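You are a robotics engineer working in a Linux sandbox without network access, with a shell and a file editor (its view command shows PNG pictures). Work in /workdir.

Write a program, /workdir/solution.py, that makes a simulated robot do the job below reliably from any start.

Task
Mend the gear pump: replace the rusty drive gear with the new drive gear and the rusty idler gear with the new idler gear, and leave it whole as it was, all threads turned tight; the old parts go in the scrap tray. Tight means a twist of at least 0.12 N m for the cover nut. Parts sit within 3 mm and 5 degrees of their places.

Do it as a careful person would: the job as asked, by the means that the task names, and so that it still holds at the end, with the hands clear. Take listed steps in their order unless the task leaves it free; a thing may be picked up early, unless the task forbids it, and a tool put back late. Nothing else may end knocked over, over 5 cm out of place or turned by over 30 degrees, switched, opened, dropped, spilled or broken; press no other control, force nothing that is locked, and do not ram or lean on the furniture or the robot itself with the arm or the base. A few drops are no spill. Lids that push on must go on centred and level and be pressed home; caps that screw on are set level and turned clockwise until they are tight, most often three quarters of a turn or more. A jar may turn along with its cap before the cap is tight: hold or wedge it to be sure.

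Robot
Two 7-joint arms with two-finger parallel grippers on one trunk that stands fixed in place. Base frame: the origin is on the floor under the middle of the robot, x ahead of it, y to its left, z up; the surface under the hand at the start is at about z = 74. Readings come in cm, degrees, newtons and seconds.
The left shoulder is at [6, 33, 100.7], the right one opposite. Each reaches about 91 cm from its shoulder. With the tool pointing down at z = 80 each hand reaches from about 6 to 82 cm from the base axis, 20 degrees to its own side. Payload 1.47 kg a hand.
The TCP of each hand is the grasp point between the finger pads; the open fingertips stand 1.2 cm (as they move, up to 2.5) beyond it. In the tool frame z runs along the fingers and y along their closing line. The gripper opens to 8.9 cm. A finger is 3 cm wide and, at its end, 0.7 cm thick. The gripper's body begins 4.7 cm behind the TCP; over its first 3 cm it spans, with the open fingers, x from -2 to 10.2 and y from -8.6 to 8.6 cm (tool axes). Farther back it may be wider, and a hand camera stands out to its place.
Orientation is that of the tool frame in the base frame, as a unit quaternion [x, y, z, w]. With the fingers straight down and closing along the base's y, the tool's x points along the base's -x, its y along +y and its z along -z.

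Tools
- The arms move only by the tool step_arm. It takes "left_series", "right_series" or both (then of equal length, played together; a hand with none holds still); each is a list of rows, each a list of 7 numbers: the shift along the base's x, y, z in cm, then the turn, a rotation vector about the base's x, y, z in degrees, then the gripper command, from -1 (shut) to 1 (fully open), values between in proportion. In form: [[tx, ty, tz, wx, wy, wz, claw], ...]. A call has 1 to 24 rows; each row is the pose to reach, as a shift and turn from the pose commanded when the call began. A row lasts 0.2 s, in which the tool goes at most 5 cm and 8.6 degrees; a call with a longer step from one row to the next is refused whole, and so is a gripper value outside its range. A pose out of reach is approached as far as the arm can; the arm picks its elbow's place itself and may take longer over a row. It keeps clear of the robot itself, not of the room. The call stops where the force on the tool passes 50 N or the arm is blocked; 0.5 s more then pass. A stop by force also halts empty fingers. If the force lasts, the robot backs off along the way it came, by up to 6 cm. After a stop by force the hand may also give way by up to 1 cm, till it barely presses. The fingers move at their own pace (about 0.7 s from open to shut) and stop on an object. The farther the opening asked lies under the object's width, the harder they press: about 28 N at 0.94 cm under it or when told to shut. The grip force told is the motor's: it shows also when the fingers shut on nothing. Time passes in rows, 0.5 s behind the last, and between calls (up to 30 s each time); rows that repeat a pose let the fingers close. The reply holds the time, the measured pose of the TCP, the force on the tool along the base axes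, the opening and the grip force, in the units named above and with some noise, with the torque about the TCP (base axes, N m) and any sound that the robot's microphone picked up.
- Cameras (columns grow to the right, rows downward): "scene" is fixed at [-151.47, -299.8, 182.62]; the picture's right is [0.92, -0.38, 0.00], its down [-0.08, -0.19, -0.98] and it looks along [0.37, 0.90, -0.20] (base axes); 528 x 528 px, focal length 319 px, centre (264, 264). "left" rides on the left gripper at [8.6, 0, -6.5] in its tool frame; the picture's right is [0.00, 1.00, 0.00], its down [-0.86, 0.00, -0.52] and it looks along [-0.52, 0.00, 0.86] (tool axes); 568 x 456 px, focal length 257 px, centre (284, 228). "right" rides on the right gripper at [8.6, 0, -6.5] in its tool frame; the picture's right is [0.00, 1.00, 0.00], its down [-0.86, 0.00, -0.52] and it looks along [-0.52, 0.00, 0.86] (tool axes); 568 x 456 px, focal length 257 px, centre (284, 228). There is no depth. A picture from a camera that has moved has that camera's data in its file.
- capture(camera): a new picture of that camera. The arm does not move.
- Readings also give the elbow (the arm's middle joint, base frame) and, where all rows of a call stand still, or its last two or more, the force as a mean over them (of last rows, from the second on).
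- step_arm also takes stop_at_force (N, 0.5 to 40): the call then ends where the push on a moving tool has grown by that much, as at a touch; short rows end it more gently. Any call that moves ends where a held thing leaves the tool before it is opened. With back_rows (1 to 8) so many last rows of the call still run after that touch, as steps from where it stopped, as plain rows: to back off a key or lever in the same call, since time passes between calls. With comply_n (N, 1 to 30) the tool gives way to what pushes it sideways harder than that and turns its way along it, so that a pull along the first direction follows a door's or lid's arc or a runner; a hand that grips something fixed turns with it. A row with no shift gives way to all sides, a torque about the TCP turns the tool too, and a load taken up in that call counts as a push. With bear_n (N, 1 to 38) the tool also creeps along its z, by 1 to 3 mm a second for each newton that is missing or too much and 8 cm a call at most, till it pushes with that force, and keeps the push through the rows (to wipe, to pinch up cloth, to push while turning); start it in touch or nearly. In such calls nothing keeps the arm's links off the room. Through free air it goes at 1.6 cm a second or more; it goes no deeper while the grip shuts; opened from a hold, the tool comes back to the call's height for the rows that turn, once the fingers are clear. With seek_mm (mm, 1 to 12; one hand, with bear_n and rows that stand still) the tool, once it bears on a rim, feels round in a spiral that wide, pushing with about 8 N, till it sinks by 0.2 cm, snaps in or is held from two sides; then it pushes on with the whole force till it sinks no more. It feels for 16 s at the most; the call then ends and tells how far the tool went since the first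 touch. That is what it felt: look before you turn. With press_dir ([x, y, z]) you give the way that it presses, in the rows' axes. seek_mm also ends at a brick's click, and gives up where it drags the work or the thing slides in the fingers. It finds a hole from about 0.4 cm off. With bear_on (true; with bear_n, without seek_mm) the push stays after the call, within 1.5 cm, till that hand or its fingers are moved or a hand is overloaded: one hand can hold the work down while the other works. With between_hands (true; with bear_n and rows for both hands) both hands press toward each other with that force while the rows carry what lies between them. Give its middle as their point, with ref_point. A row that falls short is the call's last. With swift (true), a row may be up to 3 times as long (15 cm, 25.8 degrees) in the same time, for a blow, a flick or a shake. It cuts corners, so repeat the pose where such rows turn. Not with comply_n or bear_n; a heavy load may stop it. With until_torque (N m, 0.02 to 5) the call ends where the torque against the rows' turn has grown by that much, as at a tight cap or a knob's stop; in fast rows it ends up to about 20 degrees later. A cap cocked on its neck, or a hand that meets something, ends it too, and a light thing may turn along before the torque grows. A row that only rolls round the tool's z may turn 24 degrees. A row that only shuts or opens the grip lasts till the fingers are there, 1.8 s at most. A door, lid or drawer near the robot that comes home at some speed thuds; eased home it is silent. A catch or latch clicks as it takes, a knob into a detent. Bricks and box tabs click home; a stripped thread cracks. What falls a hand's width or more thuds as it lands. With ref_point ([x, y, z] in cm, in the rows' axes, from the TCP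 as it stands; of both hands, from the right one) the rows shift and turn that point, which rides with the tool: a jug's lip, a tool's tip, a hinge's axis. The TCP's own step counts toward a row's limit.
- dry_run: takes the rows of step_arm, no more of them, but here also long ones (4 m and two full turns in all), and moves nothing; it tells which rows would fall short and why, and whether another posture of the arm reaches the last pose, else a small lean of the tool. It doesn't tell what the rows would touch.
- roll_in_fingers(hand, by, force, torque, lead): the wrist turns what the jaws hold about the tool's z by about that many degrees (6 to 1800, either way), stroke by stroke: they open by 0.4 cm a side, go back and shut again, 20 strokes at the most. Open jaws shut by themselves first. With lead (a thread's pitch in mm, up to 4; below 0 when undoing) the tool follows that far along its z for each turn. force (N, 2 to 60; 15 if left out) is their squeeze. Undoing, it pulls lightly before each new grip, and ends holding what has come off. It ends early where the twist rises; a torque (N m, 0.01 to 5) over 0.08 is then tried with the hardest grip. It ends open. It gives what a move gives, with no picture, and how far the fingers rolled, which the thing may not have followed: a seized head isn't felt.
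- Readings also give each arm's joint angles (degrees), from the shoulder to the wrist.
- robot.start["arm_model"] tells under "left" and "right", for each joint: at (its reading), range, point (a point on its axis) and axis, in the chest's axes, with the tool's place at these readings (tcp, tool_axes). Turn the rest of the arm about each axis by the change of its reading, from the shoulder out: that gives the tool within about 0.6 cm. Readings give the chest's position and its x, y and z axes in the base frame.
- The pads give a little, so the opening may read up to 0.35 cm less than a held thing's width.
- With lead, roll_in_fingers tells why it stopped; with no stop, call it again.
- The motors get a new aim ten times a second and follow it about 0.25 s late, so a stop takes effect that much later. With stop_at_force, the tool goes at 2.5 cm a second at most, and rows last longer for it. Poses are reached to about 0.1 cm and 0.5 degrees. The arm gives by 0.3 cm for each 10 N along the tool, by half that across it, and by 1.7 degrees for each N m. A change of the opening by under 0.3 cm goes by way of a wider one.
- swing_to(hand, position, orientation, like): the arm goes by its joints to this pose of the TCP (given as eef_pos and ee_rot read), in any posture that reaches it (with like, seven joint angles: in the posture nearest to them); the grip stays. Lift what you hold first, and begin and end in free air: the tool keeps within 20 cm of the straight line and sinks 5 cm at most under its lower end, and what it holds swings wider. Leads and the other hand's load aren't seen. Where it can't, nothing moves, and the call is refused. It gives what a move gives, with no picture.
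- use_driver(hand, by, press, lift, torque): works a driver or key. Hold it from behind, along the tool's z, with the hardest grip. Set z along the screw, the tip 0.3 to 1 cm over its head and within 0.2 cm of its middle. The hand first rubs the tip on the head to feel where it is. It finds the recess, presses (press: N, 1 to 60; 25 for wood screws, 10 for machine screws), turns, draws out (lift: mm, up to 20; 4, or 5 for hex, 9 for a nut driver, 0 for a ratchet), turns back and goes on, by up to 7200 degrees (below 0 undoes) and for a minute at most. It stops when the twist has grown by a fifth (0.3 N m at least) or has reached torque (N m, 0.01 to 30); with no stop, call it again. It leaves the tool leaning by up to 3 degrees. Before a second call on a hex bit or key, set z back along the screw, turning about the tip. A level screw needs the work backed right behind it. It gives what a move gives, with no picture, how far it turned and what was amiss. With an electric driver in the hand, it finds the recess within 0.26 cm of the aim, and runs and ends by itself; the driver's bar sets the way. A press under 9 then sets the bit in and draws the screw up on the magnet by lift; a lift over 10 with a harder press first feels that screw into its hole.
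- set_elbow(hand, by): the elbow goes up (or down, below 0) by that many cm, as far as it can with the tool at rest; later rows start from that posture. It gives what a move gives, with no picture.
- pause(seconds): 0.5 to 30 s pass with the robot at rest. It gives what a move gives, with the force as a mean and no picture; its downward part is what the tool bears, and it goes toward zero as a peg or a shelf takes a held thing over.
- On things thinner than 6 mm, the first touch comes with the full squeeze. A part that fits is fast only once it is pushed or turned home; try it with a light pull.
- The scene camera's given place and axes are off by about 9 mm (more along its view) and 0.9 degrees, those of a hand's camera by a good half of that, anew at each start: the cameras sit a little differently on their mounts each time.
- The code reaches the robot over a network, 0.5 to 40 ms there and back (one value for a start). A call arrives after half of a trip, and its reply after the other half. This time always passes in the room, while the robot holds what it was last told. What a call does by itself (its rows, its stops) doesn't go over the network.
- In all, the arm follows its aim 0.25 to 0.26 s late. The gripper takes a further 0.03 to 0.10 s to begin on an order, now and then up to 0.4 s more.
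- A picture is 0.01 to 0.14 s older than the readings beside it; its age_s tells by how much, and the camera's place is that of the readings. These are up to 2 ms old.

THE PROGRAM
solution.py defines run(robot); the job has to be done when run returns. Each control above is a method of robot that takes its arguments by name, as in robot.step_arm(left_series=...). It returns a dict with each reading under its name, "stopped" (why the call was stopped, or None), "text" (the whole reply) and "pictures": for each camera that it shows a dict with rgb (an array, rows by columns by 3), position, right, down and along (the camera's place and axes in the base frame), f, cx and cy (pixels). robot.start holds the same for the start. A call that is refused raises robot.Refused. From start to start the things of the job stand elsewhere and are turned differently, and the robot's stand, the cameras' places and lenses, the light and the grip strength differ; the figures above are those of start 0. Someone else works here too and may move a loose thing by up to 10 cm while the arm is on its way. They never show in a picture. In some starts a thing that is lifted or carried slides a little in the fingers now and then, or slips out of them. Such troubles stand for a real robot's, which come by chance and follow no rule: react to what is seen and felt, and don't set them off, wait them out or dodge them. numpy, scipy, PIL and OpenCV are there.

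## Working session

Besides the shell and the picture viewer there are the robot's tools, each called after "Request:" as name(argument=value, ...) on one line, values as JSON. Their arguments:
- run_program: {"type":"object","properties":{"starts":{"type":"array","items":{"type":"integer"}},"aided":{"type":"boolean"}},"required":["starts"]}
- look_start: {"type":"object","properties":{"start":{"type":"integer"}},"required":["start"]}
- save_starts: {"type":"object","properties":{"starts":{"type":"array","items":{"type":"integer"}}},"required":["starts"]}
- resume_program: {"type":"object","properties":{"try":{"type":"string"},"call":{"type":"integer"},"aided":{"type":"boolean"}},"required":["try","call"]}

Start 0 reads:
time: 0.0
left_eef_pos: [36.73, 13.65, 111.23]
left_ee_rot: [0.0, 1.0, 0.0, 0.0]
left_contact_force: [0.1, -0.8, -0.5]
left_wrist_torque: [-0.02, 0.0, 0.0]
left_opening: 8.89
left_gripper_force: 0.1
left_joint angles: [60.3, -23.6, -21.5, 114.2, -8.4, 87.9, -139.2]
left_elbow: [4.0, 40.49, 129.48]
right_eef_pos: [36.15, -15.09, 109.81]
right_ee_rot: [0.0, 1.0, 0.0, 0.0]
right_contact_force: [-0.4, 0.3, -0.7]
right_wrist_torque: [0.02, 0.03, 0.01]
right_opening: 8.86
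right_gripper_force: 0.1
right_joint angles: [57.6, -26.5, -20.3, 118.9, -8.9, 86.2, -140.2]
right_elbow: [2.9, -41.29, 129.12]
chest position: [-0.01, -0.0, 100.69]
chest axes: [[1.0, 0.0004, 0.0], [-0.0004, 1.0, 0.0], [0.0, 0.0, 1.0]]
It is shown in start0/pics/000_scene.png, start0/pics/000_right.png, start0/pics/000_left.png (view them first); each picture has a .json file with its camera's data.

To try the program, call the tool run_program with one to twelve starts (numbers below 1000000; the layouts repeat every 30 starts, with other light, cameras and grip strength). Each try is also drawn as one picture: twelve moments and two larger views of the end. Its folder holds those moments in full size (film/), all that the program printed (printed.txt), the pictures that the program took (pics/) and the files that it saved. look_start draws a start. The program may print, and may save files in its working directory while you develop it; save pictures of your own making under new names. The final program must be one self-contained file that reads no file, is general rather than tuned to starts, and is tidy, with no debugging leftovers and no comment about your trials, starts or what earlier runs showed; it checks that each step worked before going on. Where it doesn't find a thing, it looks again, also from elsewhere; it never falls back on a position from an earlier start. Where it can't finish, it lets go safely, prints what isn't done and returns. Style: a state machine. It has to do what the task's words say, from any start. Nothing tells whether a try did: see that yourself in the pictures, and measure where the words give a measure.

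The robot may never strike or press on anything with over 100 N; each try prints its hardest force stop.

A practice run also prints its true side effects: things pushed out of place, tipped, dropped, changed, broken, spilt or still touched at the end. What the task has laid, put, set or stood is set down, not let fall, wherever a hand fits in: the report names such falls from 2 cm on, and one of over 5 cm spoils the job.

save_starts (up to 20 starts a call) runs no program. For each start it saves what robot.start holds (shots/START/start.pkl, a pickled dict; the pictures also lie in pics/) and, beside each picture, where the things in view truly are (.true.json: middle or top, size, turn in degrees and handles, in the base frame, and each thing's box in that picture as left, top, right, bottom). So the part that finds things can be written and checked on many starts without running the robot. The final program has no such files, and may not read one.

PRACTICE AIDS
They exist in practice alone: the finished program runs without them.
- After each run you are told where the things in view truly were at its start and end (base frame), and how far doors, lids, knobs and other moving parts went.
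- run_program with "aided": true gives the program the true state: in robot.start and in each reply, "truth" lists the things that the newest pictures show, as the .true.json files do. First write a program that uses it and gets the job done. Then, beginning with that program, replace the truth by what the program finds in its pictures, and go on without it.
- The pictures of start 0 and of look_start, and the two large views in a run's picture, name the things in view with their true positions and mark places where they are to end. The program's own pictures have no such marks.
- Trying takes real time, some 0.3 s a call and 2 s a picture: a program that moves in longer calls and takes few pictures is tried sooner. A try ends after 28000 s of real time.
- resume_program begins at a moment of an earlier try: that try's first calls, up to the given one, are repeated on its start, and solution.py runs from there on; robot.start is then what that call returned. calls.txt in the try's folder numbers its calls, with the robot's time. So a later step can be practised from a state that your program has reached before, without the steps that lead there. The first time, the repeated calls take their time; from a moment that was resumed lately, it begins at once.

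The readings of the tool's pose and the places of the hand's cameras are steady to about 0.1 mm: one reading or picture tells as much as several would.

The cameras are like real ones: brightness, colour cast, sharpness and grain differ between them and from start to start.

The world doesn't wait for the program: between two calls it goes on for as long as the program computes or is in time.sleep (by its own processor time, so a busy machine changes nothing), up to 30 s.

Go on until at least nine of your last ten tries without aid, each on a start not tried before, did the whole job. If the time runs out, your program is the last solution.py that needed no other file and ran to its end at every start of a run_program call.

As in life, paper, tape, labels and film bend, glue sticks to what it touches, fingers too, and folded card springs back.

```bash
cd /workdir; ls -laR . | head -50; cat start0/pics/*.json; nproc; free -g; python3 -c "import cv2, scipy, numpy; print(cv2.__version__, scipy.__version__, numpy.__version__)"
```

```text
.:
total 16
drwxr-xr-x  4 agent agent 4096 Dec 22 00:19 .
drwxr-xr-x 22 root  root  4096 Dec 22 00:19 ..
drwxr-xr-x  2 agent agent 4096 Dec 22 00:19 pics
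drwxr-xr-x  3 agent agent 4096 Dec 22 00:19 start0

./pics:
total 8
drwxr-xr-x 2 agent agent 4096 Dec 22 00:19 .
drwxr-xr-x 4 agent agent 4096 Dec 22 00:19 ..

./start0:
total 12
drwxr-xr-x 3 agent agent 4096 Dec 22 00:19 .
drwxr-xr-x 4 agent agent 4096 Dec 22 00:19 ..
drwxr-xr-x 2 agent agent 4096 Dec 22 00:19 pics

./start0/pics:
total 1036
drwxr-xr-x 2 agent agent   4096 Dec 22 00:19 .
drwxr-xr-x 3 agent agent   4096 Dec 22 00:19 ..
-rw-r--r-- 1 agent agent    194 Jan  1  1970 000_left.json
-rw-r--r-- 1 agent agent 310555 Jan  1  1970 000_left.png
-rw-r--r-- 1 agent agent    195 Jan  1  1970 000_right.json
-rw-r--r-- 1 agent agent 308887 Jan  1  1970 000_right.png
-rw-r--r-- 1 agent agent    199 Jan  1  1970 000_scene.json
-rw-r--r-- 1 agent agent 416591 Jan  1  1970 000_scene.png
{"position": [28.05, 13.62, 117.77], "right": [0.0001, 1.0, -0.0004], "down": [0.8562, 0.0001, 0.5167], "along": [0.5167, -0.0004, -0.8562], "f": 256.6, "cx": 284.0, "cy": 228.0, "age_s": 0.039}{"position": [27.52, -15.18, 116.27], "right": [-0.0001, 1.0, -0.0008], "down": [0.8561, 0.0004, 0.5169], "along": [0.5169, -0.0007, -0.8561], "f": 256.6, "cx": 284.0, "cy": 228.0, "age_s": 0.05}{"position": [-151.47, -299.8, 182.62], "right": [0.9238, -0.3829, 0.0], "down": [-0.0782, -0.1886, -0.9789], "along": [0.3749, 0.9043, -0.2041], "f": 318.8, "cx": 264.0, "cy": 264.0, "age_s": 0.072}2
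               total        used        free      shared  buff/cache   available
Mem:               3           0           3           0           0           3
Swap:              0           0           0
4.12.0 1.16.1 2.3.5
```

View /workdir/start0/pics/000_scene.png

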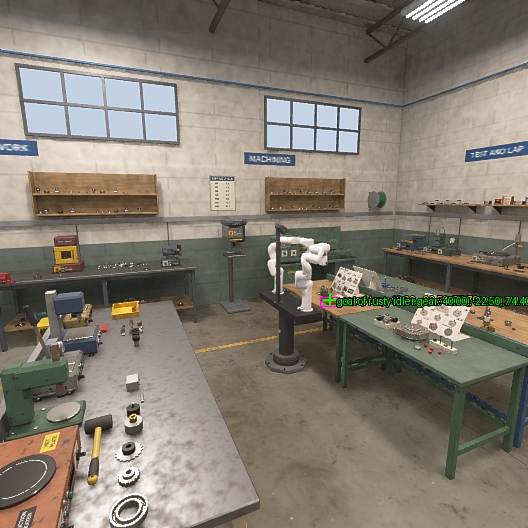

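View /workdir/start0/pics/000_right.png

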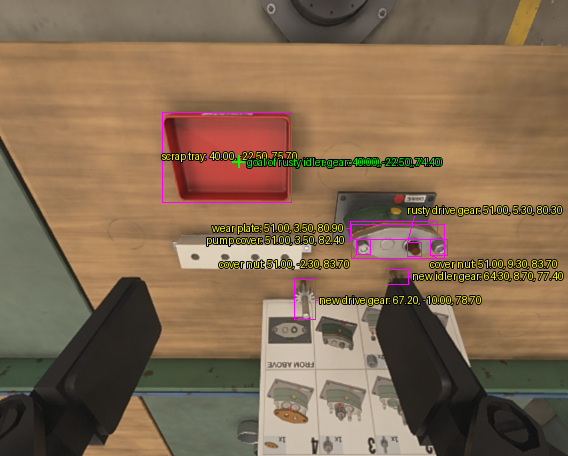

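View /workdir/start0/pics/000_left.png

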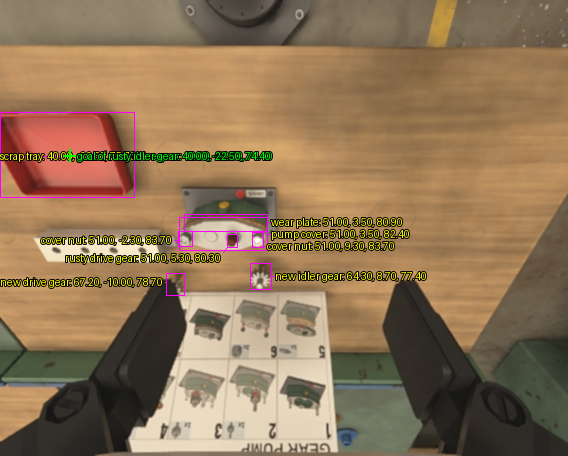

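Request:
save_starts(starts=[0,1,2,3,4,5,6,7,8,9,10,11,12,13,14,15,16,17,18,19])

```text
shots/0: start.pkl, pics/000_scene.true.json, pics/000_right.true.json, pics/000_left.true.json
shots/1: start.pkl, pics/000_scene.true.json, pics/000_right.true.json, pics/000_left.true.json
shots/2: start.pkl, pics/000_scene.true.json, pics/000_right.true.json, pics/000_left.true.json
shots/3: start.pkl, pics/000_scene.true.json, pics/000_right.true.json, pics/000_left.true.json
shots/4: start.pkl, pics/000_scene.true.json, pics/000_right.true.json, pics/000_left.true.json
shots/5: start.pkl, pics/000_scene.true.json, pics/000_right.true.json, pics/000_left.true.json
shots/6: start.pkl, pics/000_scene.true.json, pics/000_right.true.json, pics/000_left.true.json
shots/7: start.pkl, pics/000_scene.true.json, pics/000_right.true.json, pics/000_left.true.json
shots/8: start.pkl, pics/000_scene.true.json, pics/000_right.true.json, pics/000_left.true.json
shots/9: start.pkl, pics/000_scene.true.json, pics/000_right.true.json, pics/000_left.true.json
shots/10: start.pkl, pics/000_scene.true.json, pics/000_right.true.json, pics/000_left.true.json
shots/11: start.pkl, pics/000_scene.true.json, pics/000_right.true.json, pics/000_left.true.json
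shots/12: start.pkl, pics/000_scene.true.json, pics/000_right.true.json, pics/000_left.true.json
shots/13: start.pkl, pics/000_scene.true.json, pics/000_right.true.json, pics/000_left.true.json
shots/14: start.pkl, pics/000_scene.true.json, pics/000_right.true.json, pics/000_left.true.json
shots/15: start.pkl, pics/000_scene.true.json, pics/000_right.true.json, pics/000_left.true.json
shots/16: start.pkl, pics/000_scene.true.json, pics/000_right.true.json, pics/000_left.true.json
shots/17: start.pkl, pics/000_scene.true.json, pics/000_right.true.json, pics/000_left.true.json
shots/18: start.pkl, pics/000_scene.true.json, pics/000_right.true.json, pics/000_left.true.json
shots/19: start.pkl, pics/000_scene.true.json, pics/000_right.true.json, pics/000_left.true.json
```

Request:
save_starts(starts=[20,21,22,23,24,25,26,27,28,29])

```text
shots/20: start.pkl, pics/000_scene.true.json, pics/000_right.true.json, pics/000_left.true.json
shots/21: start.pkl, pics/000_scene.true.json, pics/000_right.true.json, pics/000_left.true.json
shots/22: start.pkl, pics/000_scene.true.json, pics/000_right.true.json, pics/000_left.true.json
shots/23: start.pkl, pics/000_scene.true.json, pics/000_right.true.json, pics/000_left.true.json
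shots/24: start.pkl, pics/000_scene.true.json, pics/000_right.true.json, pics/000_left.true.json
shots/25: start.pkl, pics/000_scene.true.json, pics/000_right.true.json, pics/000_left.true.json
shots/26: start.pkl, pics/000_scene.true.json, pics/000_right.true.json, pics/000_left.true.json
shots/27: start.pkl, pics/000_scene.true.json, pics/000_right.true.json, pics/000_left.true.json
shots/28: start.pkl, pics/000_scene.true.json, pics/000_right.true.json, pics/000_left.true.json
shots/29: start.pkl, pics/000_scene.true.json, pics/000_right.true.json, pics/000_left.true.json
```

```bash
cd /workdir; ls -R shots/0; for c in left right scene; do cat shots/0/pics/000_$c.true.json; echo; done; python3 -c "
import pickle
d=pickle.load(open('shots/0/start.pkl','rb'))
for k,v in d.items():
    if k=='pictures':
        for c,p in v.items(): print(c,{a:(b if a!='rgb' else b.shape) for a,b in p.items()})
    else: print(k,repr(v))
"
```

```text
shots/0:
pics
start.pkl

shots/0/pics:
000_left.json
000_left.png
000_left.true.json
000_right.json
000_right.png
000_right.true.json
000_scene.json
000_scene.png
000_scene.true.json
{"time_s": 0.0, "things": [{"name": "new drive gear", "centre": [67.2, -10.0, 78.7], "size": [4.1, 4.1, 9.5], "yaw": 68.0, "tilt": 0, "foot_top_z": [74.0, 83.5], "box": [166, 273, 184, 295]}, {"name": "new idler gear", "centre": [64.3, 8.7, 77.4], "size": [4.1, 4.1, 6.8], "yaw": -139.0, "tilt": 0, "foot_top_z": [74.0, 80.8], "box": [250, 263, 271, 289]}, {"name": "wear plate", "centre": [51.0, 3.5, 80.9], "size": [14.2, 5.6, 0.8], "yaw": -90.0, "tilt": 0, "foot_top_z": [80.5, 81.3], "box": [184, 214, 267, 231]}, {"name": "pump cover", "centre": [51.0, 3.5, 82.4], "size": [14.2, 5.6, 2.1], "yaw": -90.0, "tilt": 0, "foot_top_z": [81.3, 83.4], "box": [179, 217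, 267, 250]}, {"name": "cover nut", "centre": [51.0, 9.3, 83.7], "size": [1.7, 2.0, 1.5], "yaw": -90.0, "tilt": 0, "foot_top_z": [82.9, 84.4], "box": [252, 232, 263, 247]}, {"name": "cover nut", "centre": [51.0, -2.3, 83.7], "size": [1.7, 2.0, 1.5], "yaw": -90.0, "tilt": 0, "foot_top_z": [82.9, 84.4], "box": [178, 231, 192, 246]}, {"name": "rusty drive gear", "centre": [51.0, 5.3, 80.3], "size": [4.1, 4.1, 9.5], "yaw": -90.0, "tilt": 0, "foot_top_z": [75.6, 85.1], "box": [227, 234, 237, 247]}, {"name": "scrap", "top": [40.0, -22.5, 74.4], "size": [17.4, 12.4], "yaw": -90.0}, {"name": "scrap tray", "centre": [40.0, -22.5, 75.7], "size": [18.0, 13.0, 3.5], "yaw": -90.0, "tilt": 0, "foot_top_z": [74.0, 77.5], "box": [0, 112, 134, 197]}]}
{"time_s": 0.0, "things": [{"name": "new drive gear", "centre": [67.2, -10.0, 78.7], "size": [4.1, 4.1, 9.5], "yaw": 68.0, "tilt": 0, "foot_top_z": [74.0, 83.5], "box": [294, 279, 315, 319]}, {"name": "new idler gear", "centre": [64.3, 8.7, 77.4], "size": [4.1, 4.1, 6.8], "yaw": -139.0, "tilt": 0, "foot_top_z": [74.0, 80.8], "box": [387, 269, 408, 284]}, {"name": "wear plate", "centre": [51.0, 3.5, 80.9], "size": [14.2, 5.6, 0.8], "yaw": -90.0, "tilt": 0, "foot_top_z": [80.5, 81.3], "box": [350, 221, 437, 239]}, {"name": "pump cover", "centre": [51.0, 3.5, 82.4], "size": [14.2, 5.6, 2.1], "yaw": -90.0, "tilt": 0, "foot_top_z": [81.3, 83.4], "box": [351, 224, 444, 258]}, {"name": "cover nut", "centre": [51.0, 9.3, 83.7], "size": [1.7, 2.0, 1.5], "yaw": -90.0, "tilt": 0, "foot_top_z": [82.9, 84.4], "box": [430, 239, 447, 255]}, {"name": "cover nut", "centre": [51.0, -2.3, 83.7], "size": [1.7, 2.0, 1.5], "yaw": -90.0, "tilt": 0, "foot_top_z": [82.9, 84.4], "box": [356, 239, 370, 254]}, {"name": "rusty drive gear", "centre": [51.0, 5.3, 80.3],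 "size": [4.1, 4.1, 9.5], "yaw": -90.0, "tilt": 0, "foot_top_z": [75.6, 85.1], "box": [407, 242, 421, 256]}, {"name": "scrap", "top": [40.0, -22.5, 74.4], "size": [17.4, 12.4], "yaw": -90.0}, {"name": "scrap tray", "centre": [40.0, -22.5, 75.7], "size": [18.0, 13.0, 3.5], "yaw": -90.0, "tilt": 0, "foot_top_z": [74.0, 77.5], "box": [162, 112, 291, 202]}]}
{"time_s": 0.0, "things": [{"name": "new drive gear", "centre": [67.2, -10.0, 78.7], "size": [4.1, 4.1, 9.5], "yaw": 68.0, "tilt": 0, "foot_top_z": [74.0, 83.5]}, {"name": "new idler gear", "centre": [64.3, 8.7, 77.4], "size": [4.1, 4.1, 6.8], "yaw": -139.0, "tilt": 0, "foot_top_z": [74.0, 80.8]}, {"name": "wear plate", "centre": [51.0, 3.5, 80.9], "size": [14.2, 5.6, 0.8], "yaw": -90.0, "tilt": 0, "foot_top_z": [80.5, 81.3]}, {"name": "pump cover", "centre": [51.0, 3.5, 82.4], "size": [14.2, 5.6, 2.1], "yaw": -90.0, "tilt": 0, "foot_top_z": [81.3, 83.4]}, {"name": "cover nut", "centre": [51.0, 9.3, 83.7], "size": [1.7, 2.0, 1.5], "yaw": -90.0, "tilt": 0, "foot_top_z": [82.9, 84.4]}, {"name": "cover nut", "centre": [51.0, -2.3, 83.7], "size": [1.7, 2.0, 1.5], "yaw": -90.0, "tilt": 0, "foot_top_z": [82.9, 84.4]}, {"name": "rusty drive gear", "centre": [51.0, 5.3, 80.3], "size": [4.1, 4.1, 9.5], "yaw": -90.0, "tilt": 0, "foot_top_z": [75.6, 85.1]}, {"name": "scrap", "top": [40.0, -22.5, 74.4], "size": [17.4, 12.4], "yaw": -90.0}, {"name": "scrap tray", "centre": [40.0, -22.5, 75.7], "size": [18.0, 13.0, 3.5], "yaw": -90.0, "tilt": 0, "foot_top_z": [74.0, 77.5], "box": [320, 297, 339, 306]}]}
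stopped None
text 'time: 0.0\nleft_eef_pos: [36.73, 13.65, 111.23]\nleft_ee_rot: [0.0, 1.0, 0.0, 0.0]\nleft_contact_force: [0.1, -0.8, -0.5]\nleft_wrist_torque: [-0.02, 0.0, 0.0]\nleft_opening: 8.89\nleft_gripper_force: 0.1\nleft_joint angles: [60.3, -23.6, -21.5, 114.2, -8.4, 87.9, -139.2]\nleft_elbow: [4.0, 40.49, 129.48]\nright_eef_pos: [36.15, -15.09, 109.81]\nright_ee_rot: [0.0, 1.0, 0.0, 0.0]\nright_contact_force: [-0.4, 0.3, -0.7]\nright_wrist_torque: [0.02, 0.03, 0.01]\nright_opening: 8.86\nright_gripper_force: 0.1\nright_joint angles: [57.6, -26.5, -20.3, 118.9, -8.9, 86.2, -140.2]\nright_elbow: [2.9, -41.29, 129.12]\nchest position: [-0.01, -0.0, 100.69]\nchest axes: [[1.0, 0.0004, 0.0], [-0.0004, 1.0, 0.0], [0.0, 0.0, 1.0]]'
time 0.0
left_eef_pos [36.73, 13.65, 111.23]
left_ee_rot [0.0, 1.0, 0.0, 0.0]
left_contact_force [0.1, -0.8, -0.5]
left_wrist_torque [-0.02, 0.0, 0.0]
left_opening 8.89
left_gripper_force 0.1
left_joint angles [60.3, -23.6, -21.5, 114.2, -8.4, 87.9, -139.2]
left_elbow [4.0, 40.49, 129.48]
right_eef_pos [36.15, -15.09, 109.81]
right_ee_rot [0.0, 1.0, 0.0, 0.0]
right_contact_force [-0.4, 0.3, -0.7]
right_wrist_torque [0.02, 0.03, 0.01]
right_opening 8.86
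right_gripper_force 0.1
right_joint angles [57.6, -26.5, -20.3, 118.9, -8.9, 86.2, -140.2]
right_elbow [2.9, -41.29, 129.12]
chest position [-0.01, -0.0, 100.69]
chest axes [[1.0, 0.0004, 0.0], [-0.0004, 1.0, 0.0], [0.0, 0.0, 1.0]]
scene {'position': array([-151.47, -299.8 ,  182.62]), 'right': array([ 0.9238, -0.3829,  0.    ]), 'down': array([-0.0782, -0.1886, -0.9789]), 'along': array([ 0.3749,  0.9043, -0.2041]), 'f': 318.8, 'cx': 264.0, 'cy': 264.0, 'age_s': 0.072, 'rgb': (528, 528, 3)}
right {'position': array([ 27.52, -15.18, 116.27]), 'right': array([-1.e-04,  1.e+00, -8.e-04]), 'down': array([8.561e-01, 4.000e-04, 5.169e-01]), 'along': array([ 5.169e-01, -7.000e-04, -8.561e-01]), 'f': 256.6, 'cx': 284.0, 'cy': 228.0, 'age_s': 0.05, 'rgb': (456, 568, 3)}
left {'position': array([ 28.05,  13.62, 117.77]), 'right': array([ 1.e-04,  1.e+00, -4.e-04]), 'down': array([8.562e-01, 1.000e-04, 5.167e-01]), 'along': array([ 5.167e-01, -4.000e-04, -8.562e-01]), 'f': 256.6, 'cx': 284.0, 'cy': 228.0, 'age_s': 0.039, 'rgb': (456, 568, 3)}
arm_model {'left': {'at': [60.28, -23.6, -21.49, 114.22, -8.44, 87.92, -139.22], 'range': [[-175.0, 175.0], [-116.0, 118.0], [-175.0, 175.0], [-3.0, 181.0], [-175.0, 175.0], [-95.0, 178.0], [-175.0, 175.0]], 'point': [[6.0, 33.0, 0.0], [6.0, 33.0, 0.0], [0.18, 43.19, 26.85], [4.07, 40.25, 28.8], [30.95, 18.59, 35.23], [30.95, 18.59, 35.23], [36.71, 13.63, 25.53]], 'axis': [[0.0, 0.0, -1.0], [0.8685, 0.4957, 0.0], [0.1985, -0.3477, -0.9163], [0.6417, 0.7528, -0.1467], [-0.757, 0.6524, 0.0362], [0.6528, 0.7575, 0.0001], [-0.0001, 0.0, 1.0]], 'slides': [False, False, False, False, False, False, False], 'tcp': [36.71, 13.63, 10.55], 'tool_axes': [[-1.0, -0.0004, -0.0001], [-0.0004, 1.0, 0.0], [0.0001, 0.0, -1.0]]}, 'right': {'at': [57.61, -26.46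, -20.32, 118.89, -8.92, 86.17, -140.15], 'range': [[-175.0, 175.0], [-116.0, 118.0], [-175.0, 175.0], [-3.0, 181.0], [-175.0, 175.0], [-95.0, 178.0], [-175.0, 175.0]], 'point': [[6.0, -33.0, 0.0], [6.0, -33.0, 0.0], [-0.99, -44.02, 26.23], [2.91, -41.28, 28.43], [30.3, -19.97, 33.78], [30.3, -19.97, 33.78], [36.13, -15.09, 24.08]], 'axis': [[0.0, 0.0, 1.0], [-0.8444, 0.5357, 0.0], [-0.2387, -0.3762, 0.8953], [-0.6253, 0.7649, 0.1547], [0.7658, 0.6396, -0.0667], [-0.641, 0.7675, -0.0001], [0.0001, 0.0, -1.0]], 'slides': [False, False, False, False, False, False, False], 'tcp': [36.14, -15.09, 9.1], 'tool_axes': [[-1.0, -0.0004, -0.0001], [-0.0004, 1.0, 0.0], [0.0001, 0.0, -1.0]]}}
```

```bash
cd /workdir; cat > t_list.py <<'E'
import json,pickle
for s in range(30):
    d=pickle.load(open(f'shots/{s}/start.pkl','rb'))
    th={}
    out=[]
    for c in ['scene','left','right']:
        for t in json.load(open(f'shots/{s}/pics/000_{c}.true.json'))['things']:
            k=(t['name'],tuple(t.get('centre',t.get('top'))))
            th[k]=t
    print(s,'L',d['left_eef_pos'],'R',d['right_eef_pos'],d['chest position'],'f',d['pictures']['left']['f'],d['pictures']['right']['f'])
    print('    ',' | '.join(f"{k[0]} {k[1]} y{t['yaw']:.0f} {t['size'] if s<3 else ''}" for k,t in th.items() if k[0] not in('scrap','wear plate')))
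E
python3 t_list.py
```

```text
0 L [36.73, 13.65, 111.23] R [36.15, -15.09, 109.81] [-0.01, -0.0, 100.69] f 256.6 256.6
     new drive gear (67.2, -10.0, 78.7) y68 [4.1, 4.1, 9.5] | new idler gear (64.3, 8.7, 77.4) y-139 [4.1, 4.1, 6.8] | pump cover (51.0, 3.5, 82.4) y-90 [14.2, 5.6, 2.1] | cover nut (51.0, 9.3, 83.7) y-90 [1.7, 2.0, 1.5] | cover nut (51.0, -2.3, 83.7) y-90 [1.7, 2.0, 1.5] | rusty drive gear (51.0, 5.3, 80.3) y-90 [4.1, 4.1, 9.5] | scrap tray (40.0, -22.5, 75.7) y-90 [18.0, 13.0, 3.5]
1 L [36.24, 28.78, 108.51] R [49.13, -6.48, 103.76] [-0.0, 0.01, 100.68] f 256.6 256.6
     new drive gear (75.1, 26.7, 78.7) y-117 [4.1, 4.1, 9.5] | new idler gear (59.2, 1.0, 76.5) y-1 [4.1, 4.1, 6.8] | pump cover (61.0, 18.5, 82.4) y-90 [14.2, 5.6, 2.1] | cover nut (61.0, 24.3, 83.7) y-90 [1.7, 2.0, 1.5] | cover nut (61.0, 12.7, 83.7) y-90 [1.7, 2.0, 1.5] | rusty drive gear (61.0, 20.3, 80.3) y-90 [4.1, 4.1, 9.5] | scrap tray (49.7, -7.5, 75.7) y-88 [18.0, 13.0, 3.5]
2 L [42.57, 18.2, 105.64] R [41.65, -20.18, 104.47] [0.0, -0.01, 100.7] f 256.6 256.6
     new drive gear (61.3, -18.1, 78.7) y-24 [4.1, 4.1, 9.5] | new idler gear (44.0, -12.0, 76.4) y63 [4.1, 4.1, 6.8] | pump cover (46.0, 8.5, 82.4) y-90 [14.2, 5.6, 2.1] | cover nut (46.0, 14.3, 83.7) y-90 [1.7, 2.0, 1.5] | cover nut (46.0, 2.7, 83.7) y-90 [1.7, 2.0, 1.5] | rusty drive gear (46.0, 10.3, 80.3) y-90 [4.1, 4.1, 9.5] | scrap tray (34.5, -17.5, 75.7) y-88 [18.0, 13.0, 3.5]
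3 L [41.63, 20.26, 108.0] R [46.94, -13.98, 104.98] [0.01, -0.02, 100.72] f 256.6 256.6
     new drive gear (60.1, 7.5, 78.7) y64  | new idler gear (39.7, 11.7, 77.4) y115  | pump cover (51.0, 8.5, 82.4) y-90  | cover nut (51.0, 14.3, 83.7) y-90  | cover nut (51.0, 2.7, 83.7) y-90  | rusty drive gear (51.0, 10.3, 80.3) y-90  | scrap tray (40.0, -17.5, 75.7) y-90  | leaflet (80.2, 7.2, 87.3) y-96 
4 L [37.48, 27.13, 111.72] R [38.23, -8.48, 106.98] [-0.01, -0.0, 100.71] f 256.6 256.6
     new drive gear (47.3, 26.1, 78.7) y28  | new idler gear (61.3, 12.6, 77.4) y-70  | pump cover (51.0, 13.5, 82.4) y-90  | cover nut (51.0, 19.3, 83.7) y-90  | cover nut (51.0, 7.7, 83.7) y-90  | rusty drive gear (51.0, 15.3, 80.3) y-90  | scrap tray (40.0, -12.5, 75.7) y-90 
5 L [36.8, 28.06, 108.11] R [44.6, -12.35, 106.17] [0.0, 0.0, 100.72] f 256.6 256.6
     new drive gear (55.0, 27.6, 78.7) y-157  | new idler gear (38.3, 3.7, 77.4) y83  | pump cover (51.0, 13.5, 82.4) y-90  | cover nut (51.0, 19.3, 83.7) y-90  | cover nut (51.0, 7.7, 83.7) y-90  | rusty drive gear (51.0, 15.3, 80.3) y-90  | scrap tray (40.0, -12.5, 75.7) y-90 
6 L [38.65, 25.42, 111.85] R [44.84, -11.4, 105.15] [-0.0, 0.0, 100.72] f 256.6 256.6
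     new drive gear (45.6, 28.6, 78.7) y-170  | new idler gear (57.1, 4.9, 77.4) y-174  | pump cover (46.0, 13.5, 82.4) y-90  | cover nut (46.0, 19.3, 83.7) y-90  | cover nut (46.0, 7.7, 83.7) y-90  | rusty drive gear (46.0, 15.3, 80.3) y-90  | scrap tray (35.0, -12.5, 75.7) y-90  | leaflet (75.8, 9.1, 87.3) y-76 
7 L [36.13, 15.07, 109.86] R [40.74, -21.98, 103.57] [0.02, -0.0, 100.72] f 256.6 256.6
     new drive gear (61.2, 13.1, 78.7) y68  | new idler gear (54.6, -24.4, 76.1) y96  | pump cover (56.0, -1.5, 82.4) y-90  | cover nut (56.0, 4.3, 83.7) y-90  | cover nut (56.0, -7.3, 83.7) y-90  | rusty drive gear (56.0, 0.3, 80.3) y-90  | scrap tray (43.7, -27.5, 75.7) y-93 
8 L [40.16, 22.96, 108.99] R [37.34, -11.81, 111.83] [0.01, -0.02, 100.7] f 256.6 256.6
     new drive gear (69.5, 11.9, 78.7) y-150  | new idler gear (70.4, 5.4, 77.4) y-178  | pump cover (61.0, 8.5, 82.4) y-90  | cover nut (61.0, 14.3, 83.7) y-90  | cover nut (61.0, 2.7, 83.7) y-90  | rusty drive gear (61.0, 10.3, 80.3) y-90  | scrap tray (50.0, -17.5, 75.7) y-90 
9 L [43.25, 16.49, 104.63] R [40.84, -21.76, 107.68] [-0.0, -0.0, 100.69] f 256.6 256.6
     new drive gear (62.7, -17.8, 78.7) y-130  | new idler gear (53.8, 1.3, 77.4) y-179  | pump cover (61.0, 8.5, 82.4) y-90  | cover nut (61.0, 14.3, 83.7) y-90  | cover nut (61.0, 2.7, 83.7) y-90  | rusty drive gear (61.0, 10.3, 80.3) y-90  | scrap tray (50.0, -17.5, 75.7) y-90 
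10 L [35.74, 15.96, 111.82] R [43.46, -15.96, 105.9] [-0.01, -0.0, 100.69] f 256.6 256.6
     new drive gear (49.2, -22.0, 76.7) y-97  | new idler gear (43.2, 20.5, 77.4) y-162  | pump cover (51.0, 8.5, 82.4) y-90  | cover nut (51.0, 14.3, 83.7) y-90  | cover nut (51.0, 2.7, 83.7) y-90  | rusty drive gear (51.0, 10.3, 80.3) y-90  | scrap tray (39.6, -17.4, 75.7) y-91  | leaflet (77.0, -3.8, 87.3) y-71 
11 L [37.07, 12.57, 108.92] R [36.51, -14.19, 109.94] [0.01, 0.01, 100.7] f 256.6 256.6
     new drive gear (57.7, 15.8, 78.7) y92  | new idler gear (68.0, -21.3, 77.4) y141  | pump cover (56.0, 3.5, 82.4) y-90  | cover nut (56.0, 9.3, 83.7) y-90  | cover nut (56.0, -2.3, 83.7) y-90  | rusty drive gear (56.0, 5.3, 80.3) y-90  | scrap tray (45.0, -22.5, 75.7) y-90 
12 L [37.79, 10.22, 109.79] R [33.9, -19.58, 112.85] [-0.0, 0.02, 100.7] f 256.6 256.6
     new drive gear (45.8, 2.7, 78.7) y38  | new idler gear (68.3, -2.8, 77.4) y-159  | pump cover (56.0, 3.5, 82.4) y-90  | cover nut (56.0, 9.3, 83.7) y-90  | cover nut (56.0, -2.3, 83.7) y-90  | rusty drive gear (56.0, 5.3, 80.3) y-90  | scrap tray (45.0, -22.5, 75.7) y-90 
13 L [37.83, 10.12, 111.3] R [40.11, -23.08, 106.37] [-0.02, 0.01, 100.7] f 256.6 256.6
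     new drive gear (52.9, -4.0, 78.7) y124  | new idler gear (36.3, 7.3, 77.4) y-166  | pump cover (46.0, 3.5, 82.4) y-90  | cover nut (46.0, 9.3, 83.7) y-90  | cover nut (46.0, -2.3, 83.7) y-90  | rusty drive gear (46.0, 5.3, 80.3) y-90  | scrap tray (35.0, -22.5, 75.7) y-90  | leaflet (71.2, 4.9, 87.3) y-80 
14 L [43.9, 14.7, 104.24] R [42.95, -17.23, 102.55] [-0.02, -0.0, 100.69] f 256.6 256.6
     new drive gear (66.0, -17.3, 78.7) y58  | new idler gear (39.3, 10.3, 77.4) y69  | pump cover (51.0, 8.5, 82.4) y-90  | cover nut (51.0, 14.3, 83.7) y-90  | cover nut (51.0, 2.7, 83.7) y-90  | rusty drive gear (51.0, 10.3, 80.3) y-90  | scrap tray (40.0, -17.5, 75.7) y-90 
15 L [41.87, 19.76, 103.36] R [44.28, -13.47, 102.25] [0.01, -0.01, 100.7] f 256.6 256.6
     new drive gear (68.7, -1.7, 78.7) y-141  | new idler gear (54.0, -15.5, 76.4) y-33  | pump cover (56.0, 8.5, 82.4) y-90  | cover nut (56.0, 14.3, 83.7) y-90  | cover nut (56.0, 2.7, 83.7) y-90  | rusty drive gear (56.0, 10.3, 80.3) y-90  | scrap tray (44.5, -17.5, 75.7) y-89 
16 L [37.46, 11.45, 108.03] R [36.09, -15.18, 110.6] [-0.0, -0.0, 100.69] f 256.6 256.6
     new drive gear (56.7, 3.2, 78.7) y-122  | new idler gear (38.7, -1.4, 77.4) y-135  | pump cover (46.0, 3.5, 82.4) y-90  | cover nut (46.0, 9.3, 83.7) y-90  | cover nut (46.0, -2.3, 83.7) y-90  | rusty drive gear (46.0, 5.3, 80.3) y-90  | scrap tray (35.0, -22.5, 75.7) y-90  | leaflet (74.1, 10.1, 87.3) y-92 
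17 L [42.89, 17.4, 106.37] R [37.16, -12.37, 107.51] [0.01, 0.01, 100.71] f 256.6 256.6
     new drive gear (67.7, 17.5, 78.7) y-86  | new idler gear (73.0, 4.8, 77.4) y104  | pump cover (61.0, 3.5, 82.4) y-90  | cover nut (61.0, 9.3, 83.7) y-90  | cover nut (61.0, -2.3, 83.7) y-90  | rusty drive gear (61.0, 5.3, 80.3) y-90  | scrap tray (50.0, -22.5, 75.7) y-90 
18 L [37.27, 11.98, 110.51] R [43.7, -15.24, 103.7] [-0.01, 0.0, 100.69] f 256.6 256.6
     new drive gear (52.3, -18.9, 78.7) y111  | new idler gear (67.1, -16.1, 76.1) y92  | pump cover (51.0, 8.5, 82.4) y-90  | cover nut (51.0, 14.3, 83.7) y-90  | cover nut (51.0, 2.7, 83.7) y-90  | rusty drive gear (51.0, 10.3, 80.3) y-90  | scrap tray (40.0, -17.5, 75.7) y-90  | leaflet (72.5, 14.9, 87.3) y-94 
19 L [44.02, 14.29, 103.18] R [41.84, -19.8, 103.4] [-0.0, -0.0, 100.7] f 256.6 256.6
     new drive gear (70.2, 2.7, 78.7) y-115  | new idler gear (53.9, -14.0, 76.4) y-69  | pump cover (56.0, 3.5, 82.4) y-90  | cover nut (56.0, 9.3, 83.7) y-90  | cover nut (56.0, -2.3, 83.7) y-90  | rusty drive gear (56.0, 5.3, 80.3) y-90  | scrap tray (44.5, -22.5, 75.7) y-87 
20 L [39.73, 23.72, 109.07] R [48.21, -8.54, 102.95] [0.01, -0.0, 100.7] f 256.6 256.6
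     new drive gear (43.3, 16.3, 78.7) y-108  | new idler gear (68.9, -5.3, 77.4) y41  | pump cover (56.0, 18.5, 82.4) y-90  | cover nut (56.0, 24.3, 83.7) y-90  | cover nut (56.0, 12.7, 83.7) y-90  | rusty drive gear (56.0, 20.3, 80.3) y-90  | scrap tray (45.0, -7.5, 75.7) y-90 
21 L [43.38, 16.13, 103.06] R [35.77, -15.92, 111.23] [0.01, -0.0, 100.72] f 256.6 256.6
     new drive gear (63.7, 8.2, 78.7) y17  | new idler gear (63.8, -8.7, 77.4) y-112  | pump cover (51.0, 8.5, 82.4) y-90  | cover nut (51.0, 14.3, 83.7) y-90  | cover nut (51.0, 2.7, 83.7) y-90  | rusty drive gear (51.0, 10.3, 80.3) y-90  | scrap tray (40.0, -17.5, 75.7) y-90  | leaflet (81.2, 13.2, 87.3) y-80 
22 L [38.75, 5.67, 109.49] R [45.88, -30.36, 104.97] [0.0, 0.0, 100.72] f 256.6 256.6
     new drive gear (40.9, -8.7, 78.7) y-14  | new idler gear (49.0, -24.8, 76.5) y-97  | pump cover (51.0, -1.5, 82.4) y-90  | cover nut (51.0, 4.3, 83.7) y-90  | cover nut (51.0, -7.3, 83.7) y-90  | rusty drive gear (51.0, 0.3, 80.3) y-90  | scrap tray (39.2, -27.4, 75.7) y-88 
23 L [35.61, 16.34, 109.46] R [41.61, -20.27, 105.61] [-0.03, 0.02, 100.7] f 256.6 256.6
     new drive gear (71.0, -7.9, 78.7) y-13  | new idler gear (68.4, -20.9, 76.4) y156  | pump cover (51.0, 8.5, 82.4) y-90  | cover nut (51.0, 14.3, 83.7) y-90  | cover nut (51.0, 2.7, 83.7) y-90  | rusty drive gear (51.0, 10.3, 80.3) y-90  | scrap tray (40.0, -17.5, 75.7) y-90 
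24 L [36.7, 13.65, 111.17] R [36.15, -15.0, 110.79] [-0.0, -0.0, 100.7] f 256.6 256.6
     new drive gear (61.7, -6.6, 78.7) y144  | new idler gear (39.3, 1.5, 77.4) y78  | pump cover (51.0, 3.5, 82.4) y-90  | cover nut (51.0, 9.3, 83.7) y-90  | cover nut (51.0, -2.3, 83.7) y-90  | rusty drive gear (51.0, 5.3, 80.3) y-90  | scrap tray (40.0, -22.5, 75.7) y-90 
25 L [38.44, 7.55, 112.65] R [35.72, -16.07, 110.14] [-0.01, 0.02, 100.7] f 256.6 256.6
     new drive gear (50.6, -25.3, 78.7) y6  | new idler gear (62.0, 5.9, 77.4) y10  | pump cover (51.0, 3.5, 82.4) y-90  | cover nut (51.0, 9.3, 83.7) y-90  | cover nut (51.0, -2.3, 83.7) y-90  | rusty drive gear (51.0, 5.3, 80.3) y-90  | scrap tray (40.0, -22.5, 75.7) y-90 
26 L [34.92, 17.71, 111.16] R [37.95, -9.7, 106.08] [0.02, 0.02, 100.72] f 256.6 256.6
     new drive gear (71.5, 10.3, 78.7) y-143  | new idler gear (57.6, -13.3, 77.4) y-122  | pump cover (56.0, 8.5, 82.4) y-90  | cover nut (56.0, 14.3, 83.7) y-90  | cover nut (56.0, 2.7, 83.7) y-90  | rusty drive gear (56.0, 10.3, 80.3) y-90  | scrap tray (45.0, -17.5, 75.7) y-90 
27 L [36.9, 13.06, 110.05] R [42.03, -19.45, 106.74] [0.0, 0.0, 100.69] f 256.6 256.6
     new drive gear (74.8, -1.1, 78.7) y127  | new idler gear (73.8, 16.8, 77.4) y47  | pump cover (61.0, 8.5, 82.4) y-90  | cover nut (61.0, 14.3, 83.7) y-90  | cover nut (61.0, 2.7, 83.7) y-90  | rusty drive gear (61.0, 10.3, 80.3) y-90  | scrap tray (50.0, -17.5, 75.7) y-90 
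28 L [38.97, 3.82, 109.58] R [39.07, -24.8, 110.81] [-0.0, 0.02, 100.69] f 256.6 256.6
     new drive gear (45.1, -30.7, 76.5) y-99  | new idler gear (31.2, -5.9, 77.4) y-63  | pump cover (46.0, -1.5, 82.4) y-90  | cover nut (46.0, 4.3, 83.7) y-90  | cover nut (46.0, -7.3, 83.7) y-90  | rusty drive gear (46.0, 0.3, 80.3) y-90  | scrap tray (34.6, -27.4, 75.7) y-91  | leaflet (66.9, -10.5, 87.3) y-84 
29 L [40.49, 22.42, 107.04] R [36.47, -14.28, 109.66] [-0.01, -0.0, 100.71] f 256.6 256.6
     new drive gear (51.9, -6.7, 78.7) y-3  | new idler gear (64.9, 6.3, 77.4) y-45  | pump cover (51.0, 8.5, 82.4) y-90  | cover nut (51.0, 14.3, 83.7) y-90  | cover nut (51.0, 2.7, 83.7) y-90  | rusty drive gear (51.0, 10.3, 80.3) y-90  | scrap tray (40.0, -17.5, 75.7) y-90 
```

```bash
cd /workdir; mkdir -p v; cat > t_mont.py <<'E'
import pickle,numpy as np,cv2
for g in range(5):
    rows=[]
    for r in range(3):
        ims=[]
        for c in range(2):
            s=g*6+r*2+c
            d=pickle.load(open(f'shots/{s}/start.pkl','rb'))
            for cam in ['right','left']:
                im=d['pictures'][cam]['rgb'][:,:,::-1].copy()
                cv2.putText(im,f'{s} {cam}',(5,20),0,0.7,(0,255,255),2)
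                ims.append(cv2.resize(im,(500,401),interpolation=cv2.INTER_AREA))
        rows.append(np.hstack(ims))
    cv2.imwrite(f'v/m{g}.png',np.vstack(rows))
E
python3 t_mont.py
```

```text
(no output)
```

View /workdir/v/m0.png

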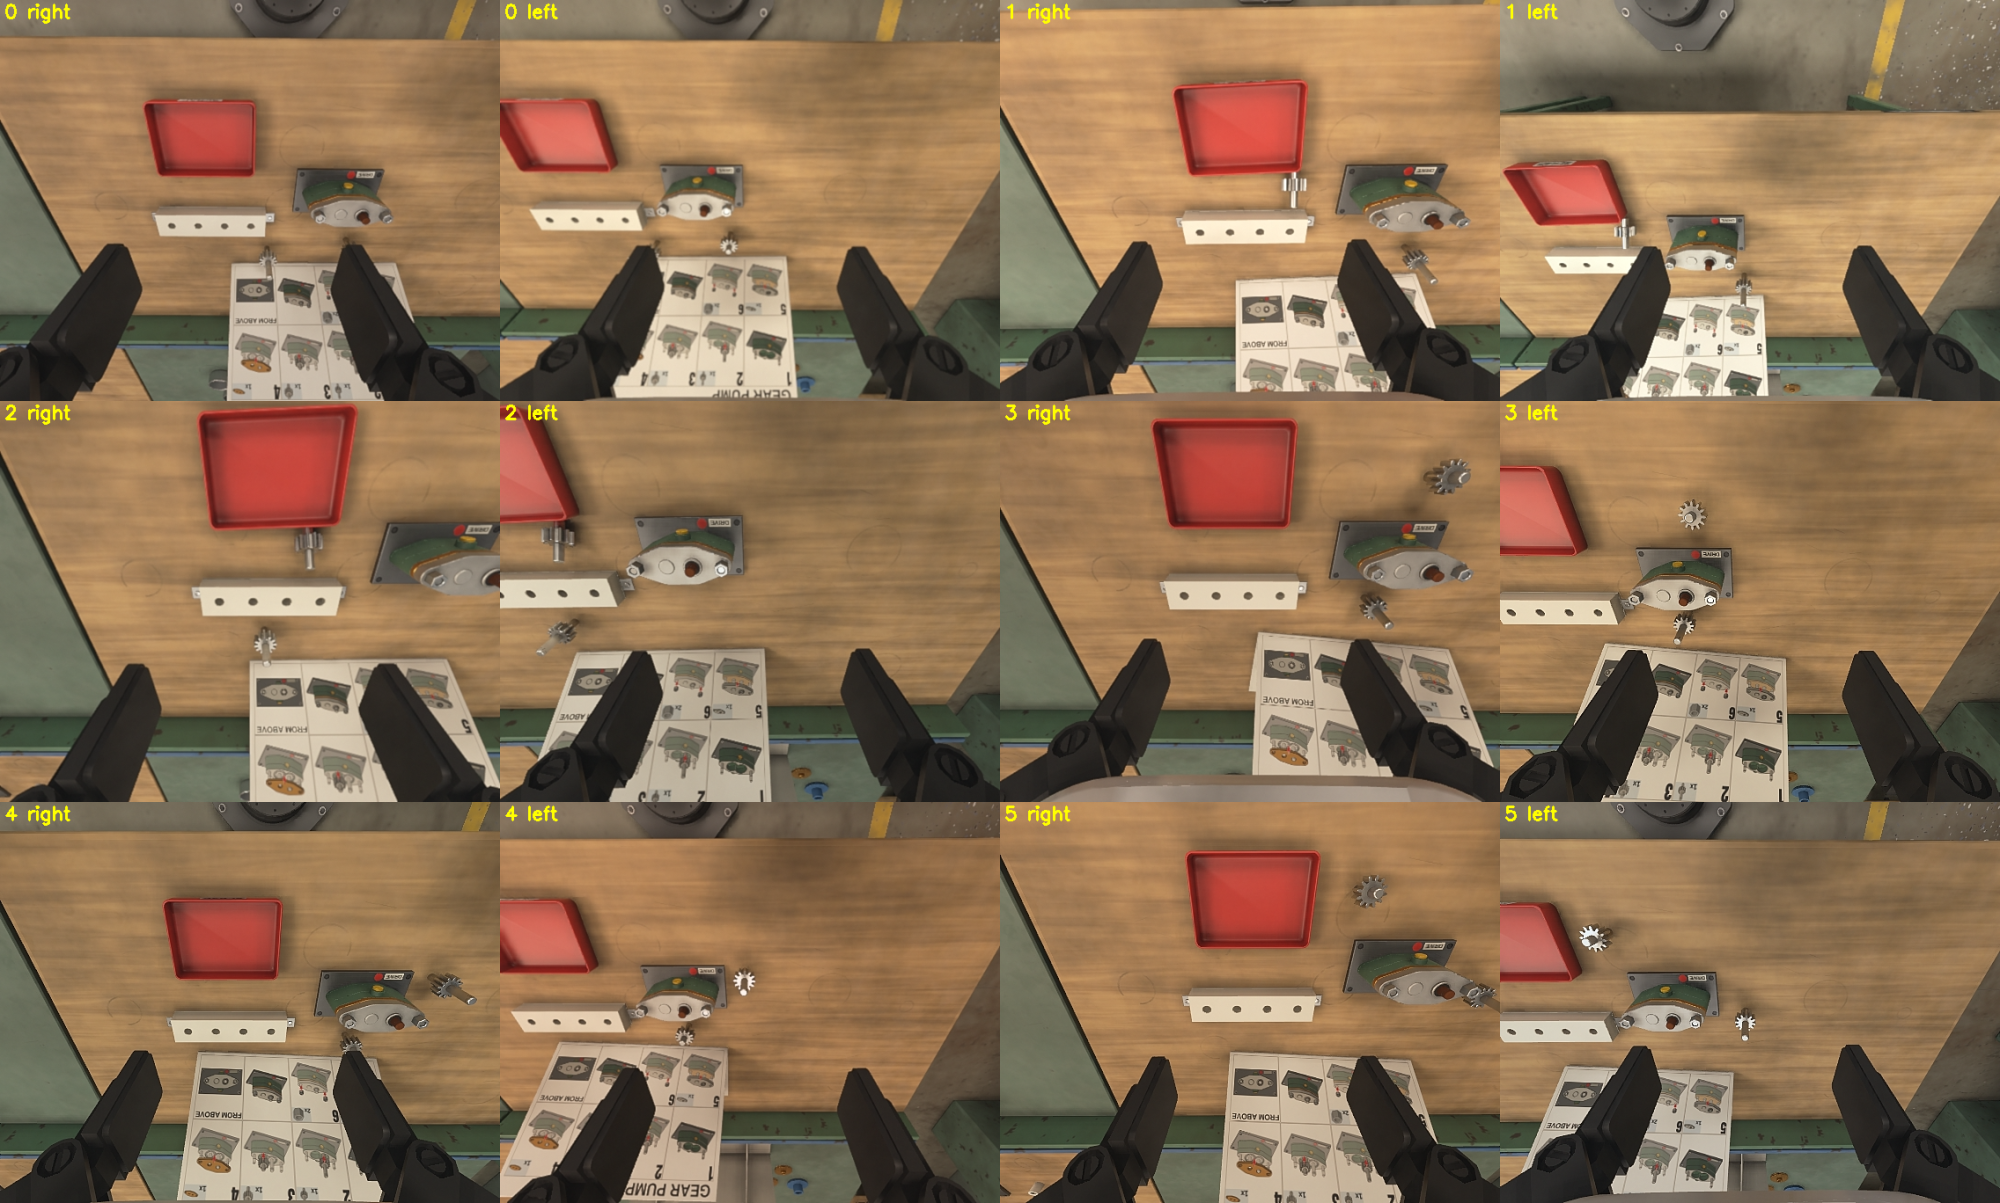

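```bash
cd /workdir; cat > t_mont2.py <<'E'
import pickle,numpy as np,cv2,json
ims=[]
for s in [1,2,7,10,15,18,19,22,23,28]:
    d=pickle.load(open(f'shots/{s}/start.pkl','rb'))
    for cam in ['right']:
        for t in json.load(open(f'shots/{s}/pics/000_{cam}.true.json'))['things']:
            if t['name'].startswith('new') and t['tilt']>5:
                print(s,t)
                b=t['box']; cx,cy=(b[0]+b[2])//2,(b[1]+b[3])//2
                im=d['pictures'][cam]['rgb'][:,:,::-1].copy()
                im=cv2.getRectSubPix(im,(130,130),(cx,cy))
                im=cv2.resize(im,(390,390),interpolation=cv2.INTER_CUBIC)
                cv2.putText(im,f'{s} {cam}',(5,20),0,0.7,(0,255,255),2)
                ims.append(im)
while len(ims)%5: ims.append(ims[0]*0)
cv2.imwrite('v/lying.png',np.vstack([np.hstack(ims[i:i+5]) for i in range(0,len(ims),5)]))
E
python3 t_mont2.py
```

```text
1 {'name': 'new idler gear', 'centre': [59.2, 1.0, 76.5], 'size': [4.1, 4.1, 6.8], 'yaw': -1.0, 'tilt': 118, 'foot_top_z': [73.1, 79.9], 'box': [320, 195, 348, 237]}
2 {'name': 'new idler gear', 'centre': [44.0, -12.0, 76.4], 'size': [4.1, 4.1, 6.8], 'yaw': 63.0, 'tilt': 125, 'foot_top_z': [72.1, 80.8], 'box': [334, 143, 367, 193]}
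7 {'name': 'new idler gear', 'centre': [54.6, -24.4, 76.1], 'size': [4.1, 4.1, 6.8], 'yaw': 96.0, 'tilt': 90, 'foot_top_z': [73.2, 78.9], 'box': [253, 215, 280, 253]}
10 {'name': 'new drive gear', 'centre': [49.2, -22.0, 76.7], 'size': [4.1, 4.1, 9.5], 'yaw': -97.0, 'tilt': 64, 'foot_top_z': [72.4, 80.9], 'box': [229, 158, 257, 208]}
15 {'name': 'new idler gear', 'centre': [54.0, -15.5, 76.4], 'size': [4.1, 4.1, 6.8], 'yaw': -33.0, 'tilt': 125, 'foot_top_z': [72.4, 80.5], 'box': [254, 210, 284, 250]}
18 {'name': 'new idler gear', 'centre': [67.1, -16.1, 76.1], 'size': [4.1, 4.1, 6.8], 'yaw': 92.0, 'tilt': 90, 'foot_top_z': [73.4, 78.7], 'box': [267, 263, 290, 297]}
19 {'name': 'new idler gear', 'centre': [53.9, -14.0, 76.4], 'size': [4.1, 4.1, 6.8], 'yaw': -69.0, 'tilt': 125, 'foot_top_z': [72.1, 80.8], 'box': [306, 210, 334, 251]}
22 {'name': 'new idler gear', 'centre': [49.0, -24.8, 76.5], 'size': [4.1, 4.1, 6.8], 'yaw': -97.0, 'tilt': 126, 'foot_top_z': [72.3, 80.6], 'box': [307, 143, 337, 190]}
23 {'name': 'new idler gear', 'centre': [68.4, -20.9, 76.4], 'size': [4.1, 4.1, 6.8], 'yaw': 156.0, 'tilt': 125, 'foot_top_z': [72.4, 80.5], 'box': [275, 278, 296, 300]}
28 {'name': 'new drive gear', 'centre': [45.1, -30.7, 76.5], 'size': [4.1, 4.1, 9.5], 'yaw': -99.0, 'tilt': 67, 'foot_top_z': [72.3, 80.7], 'box': [238, 156, 263, 203]}
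```

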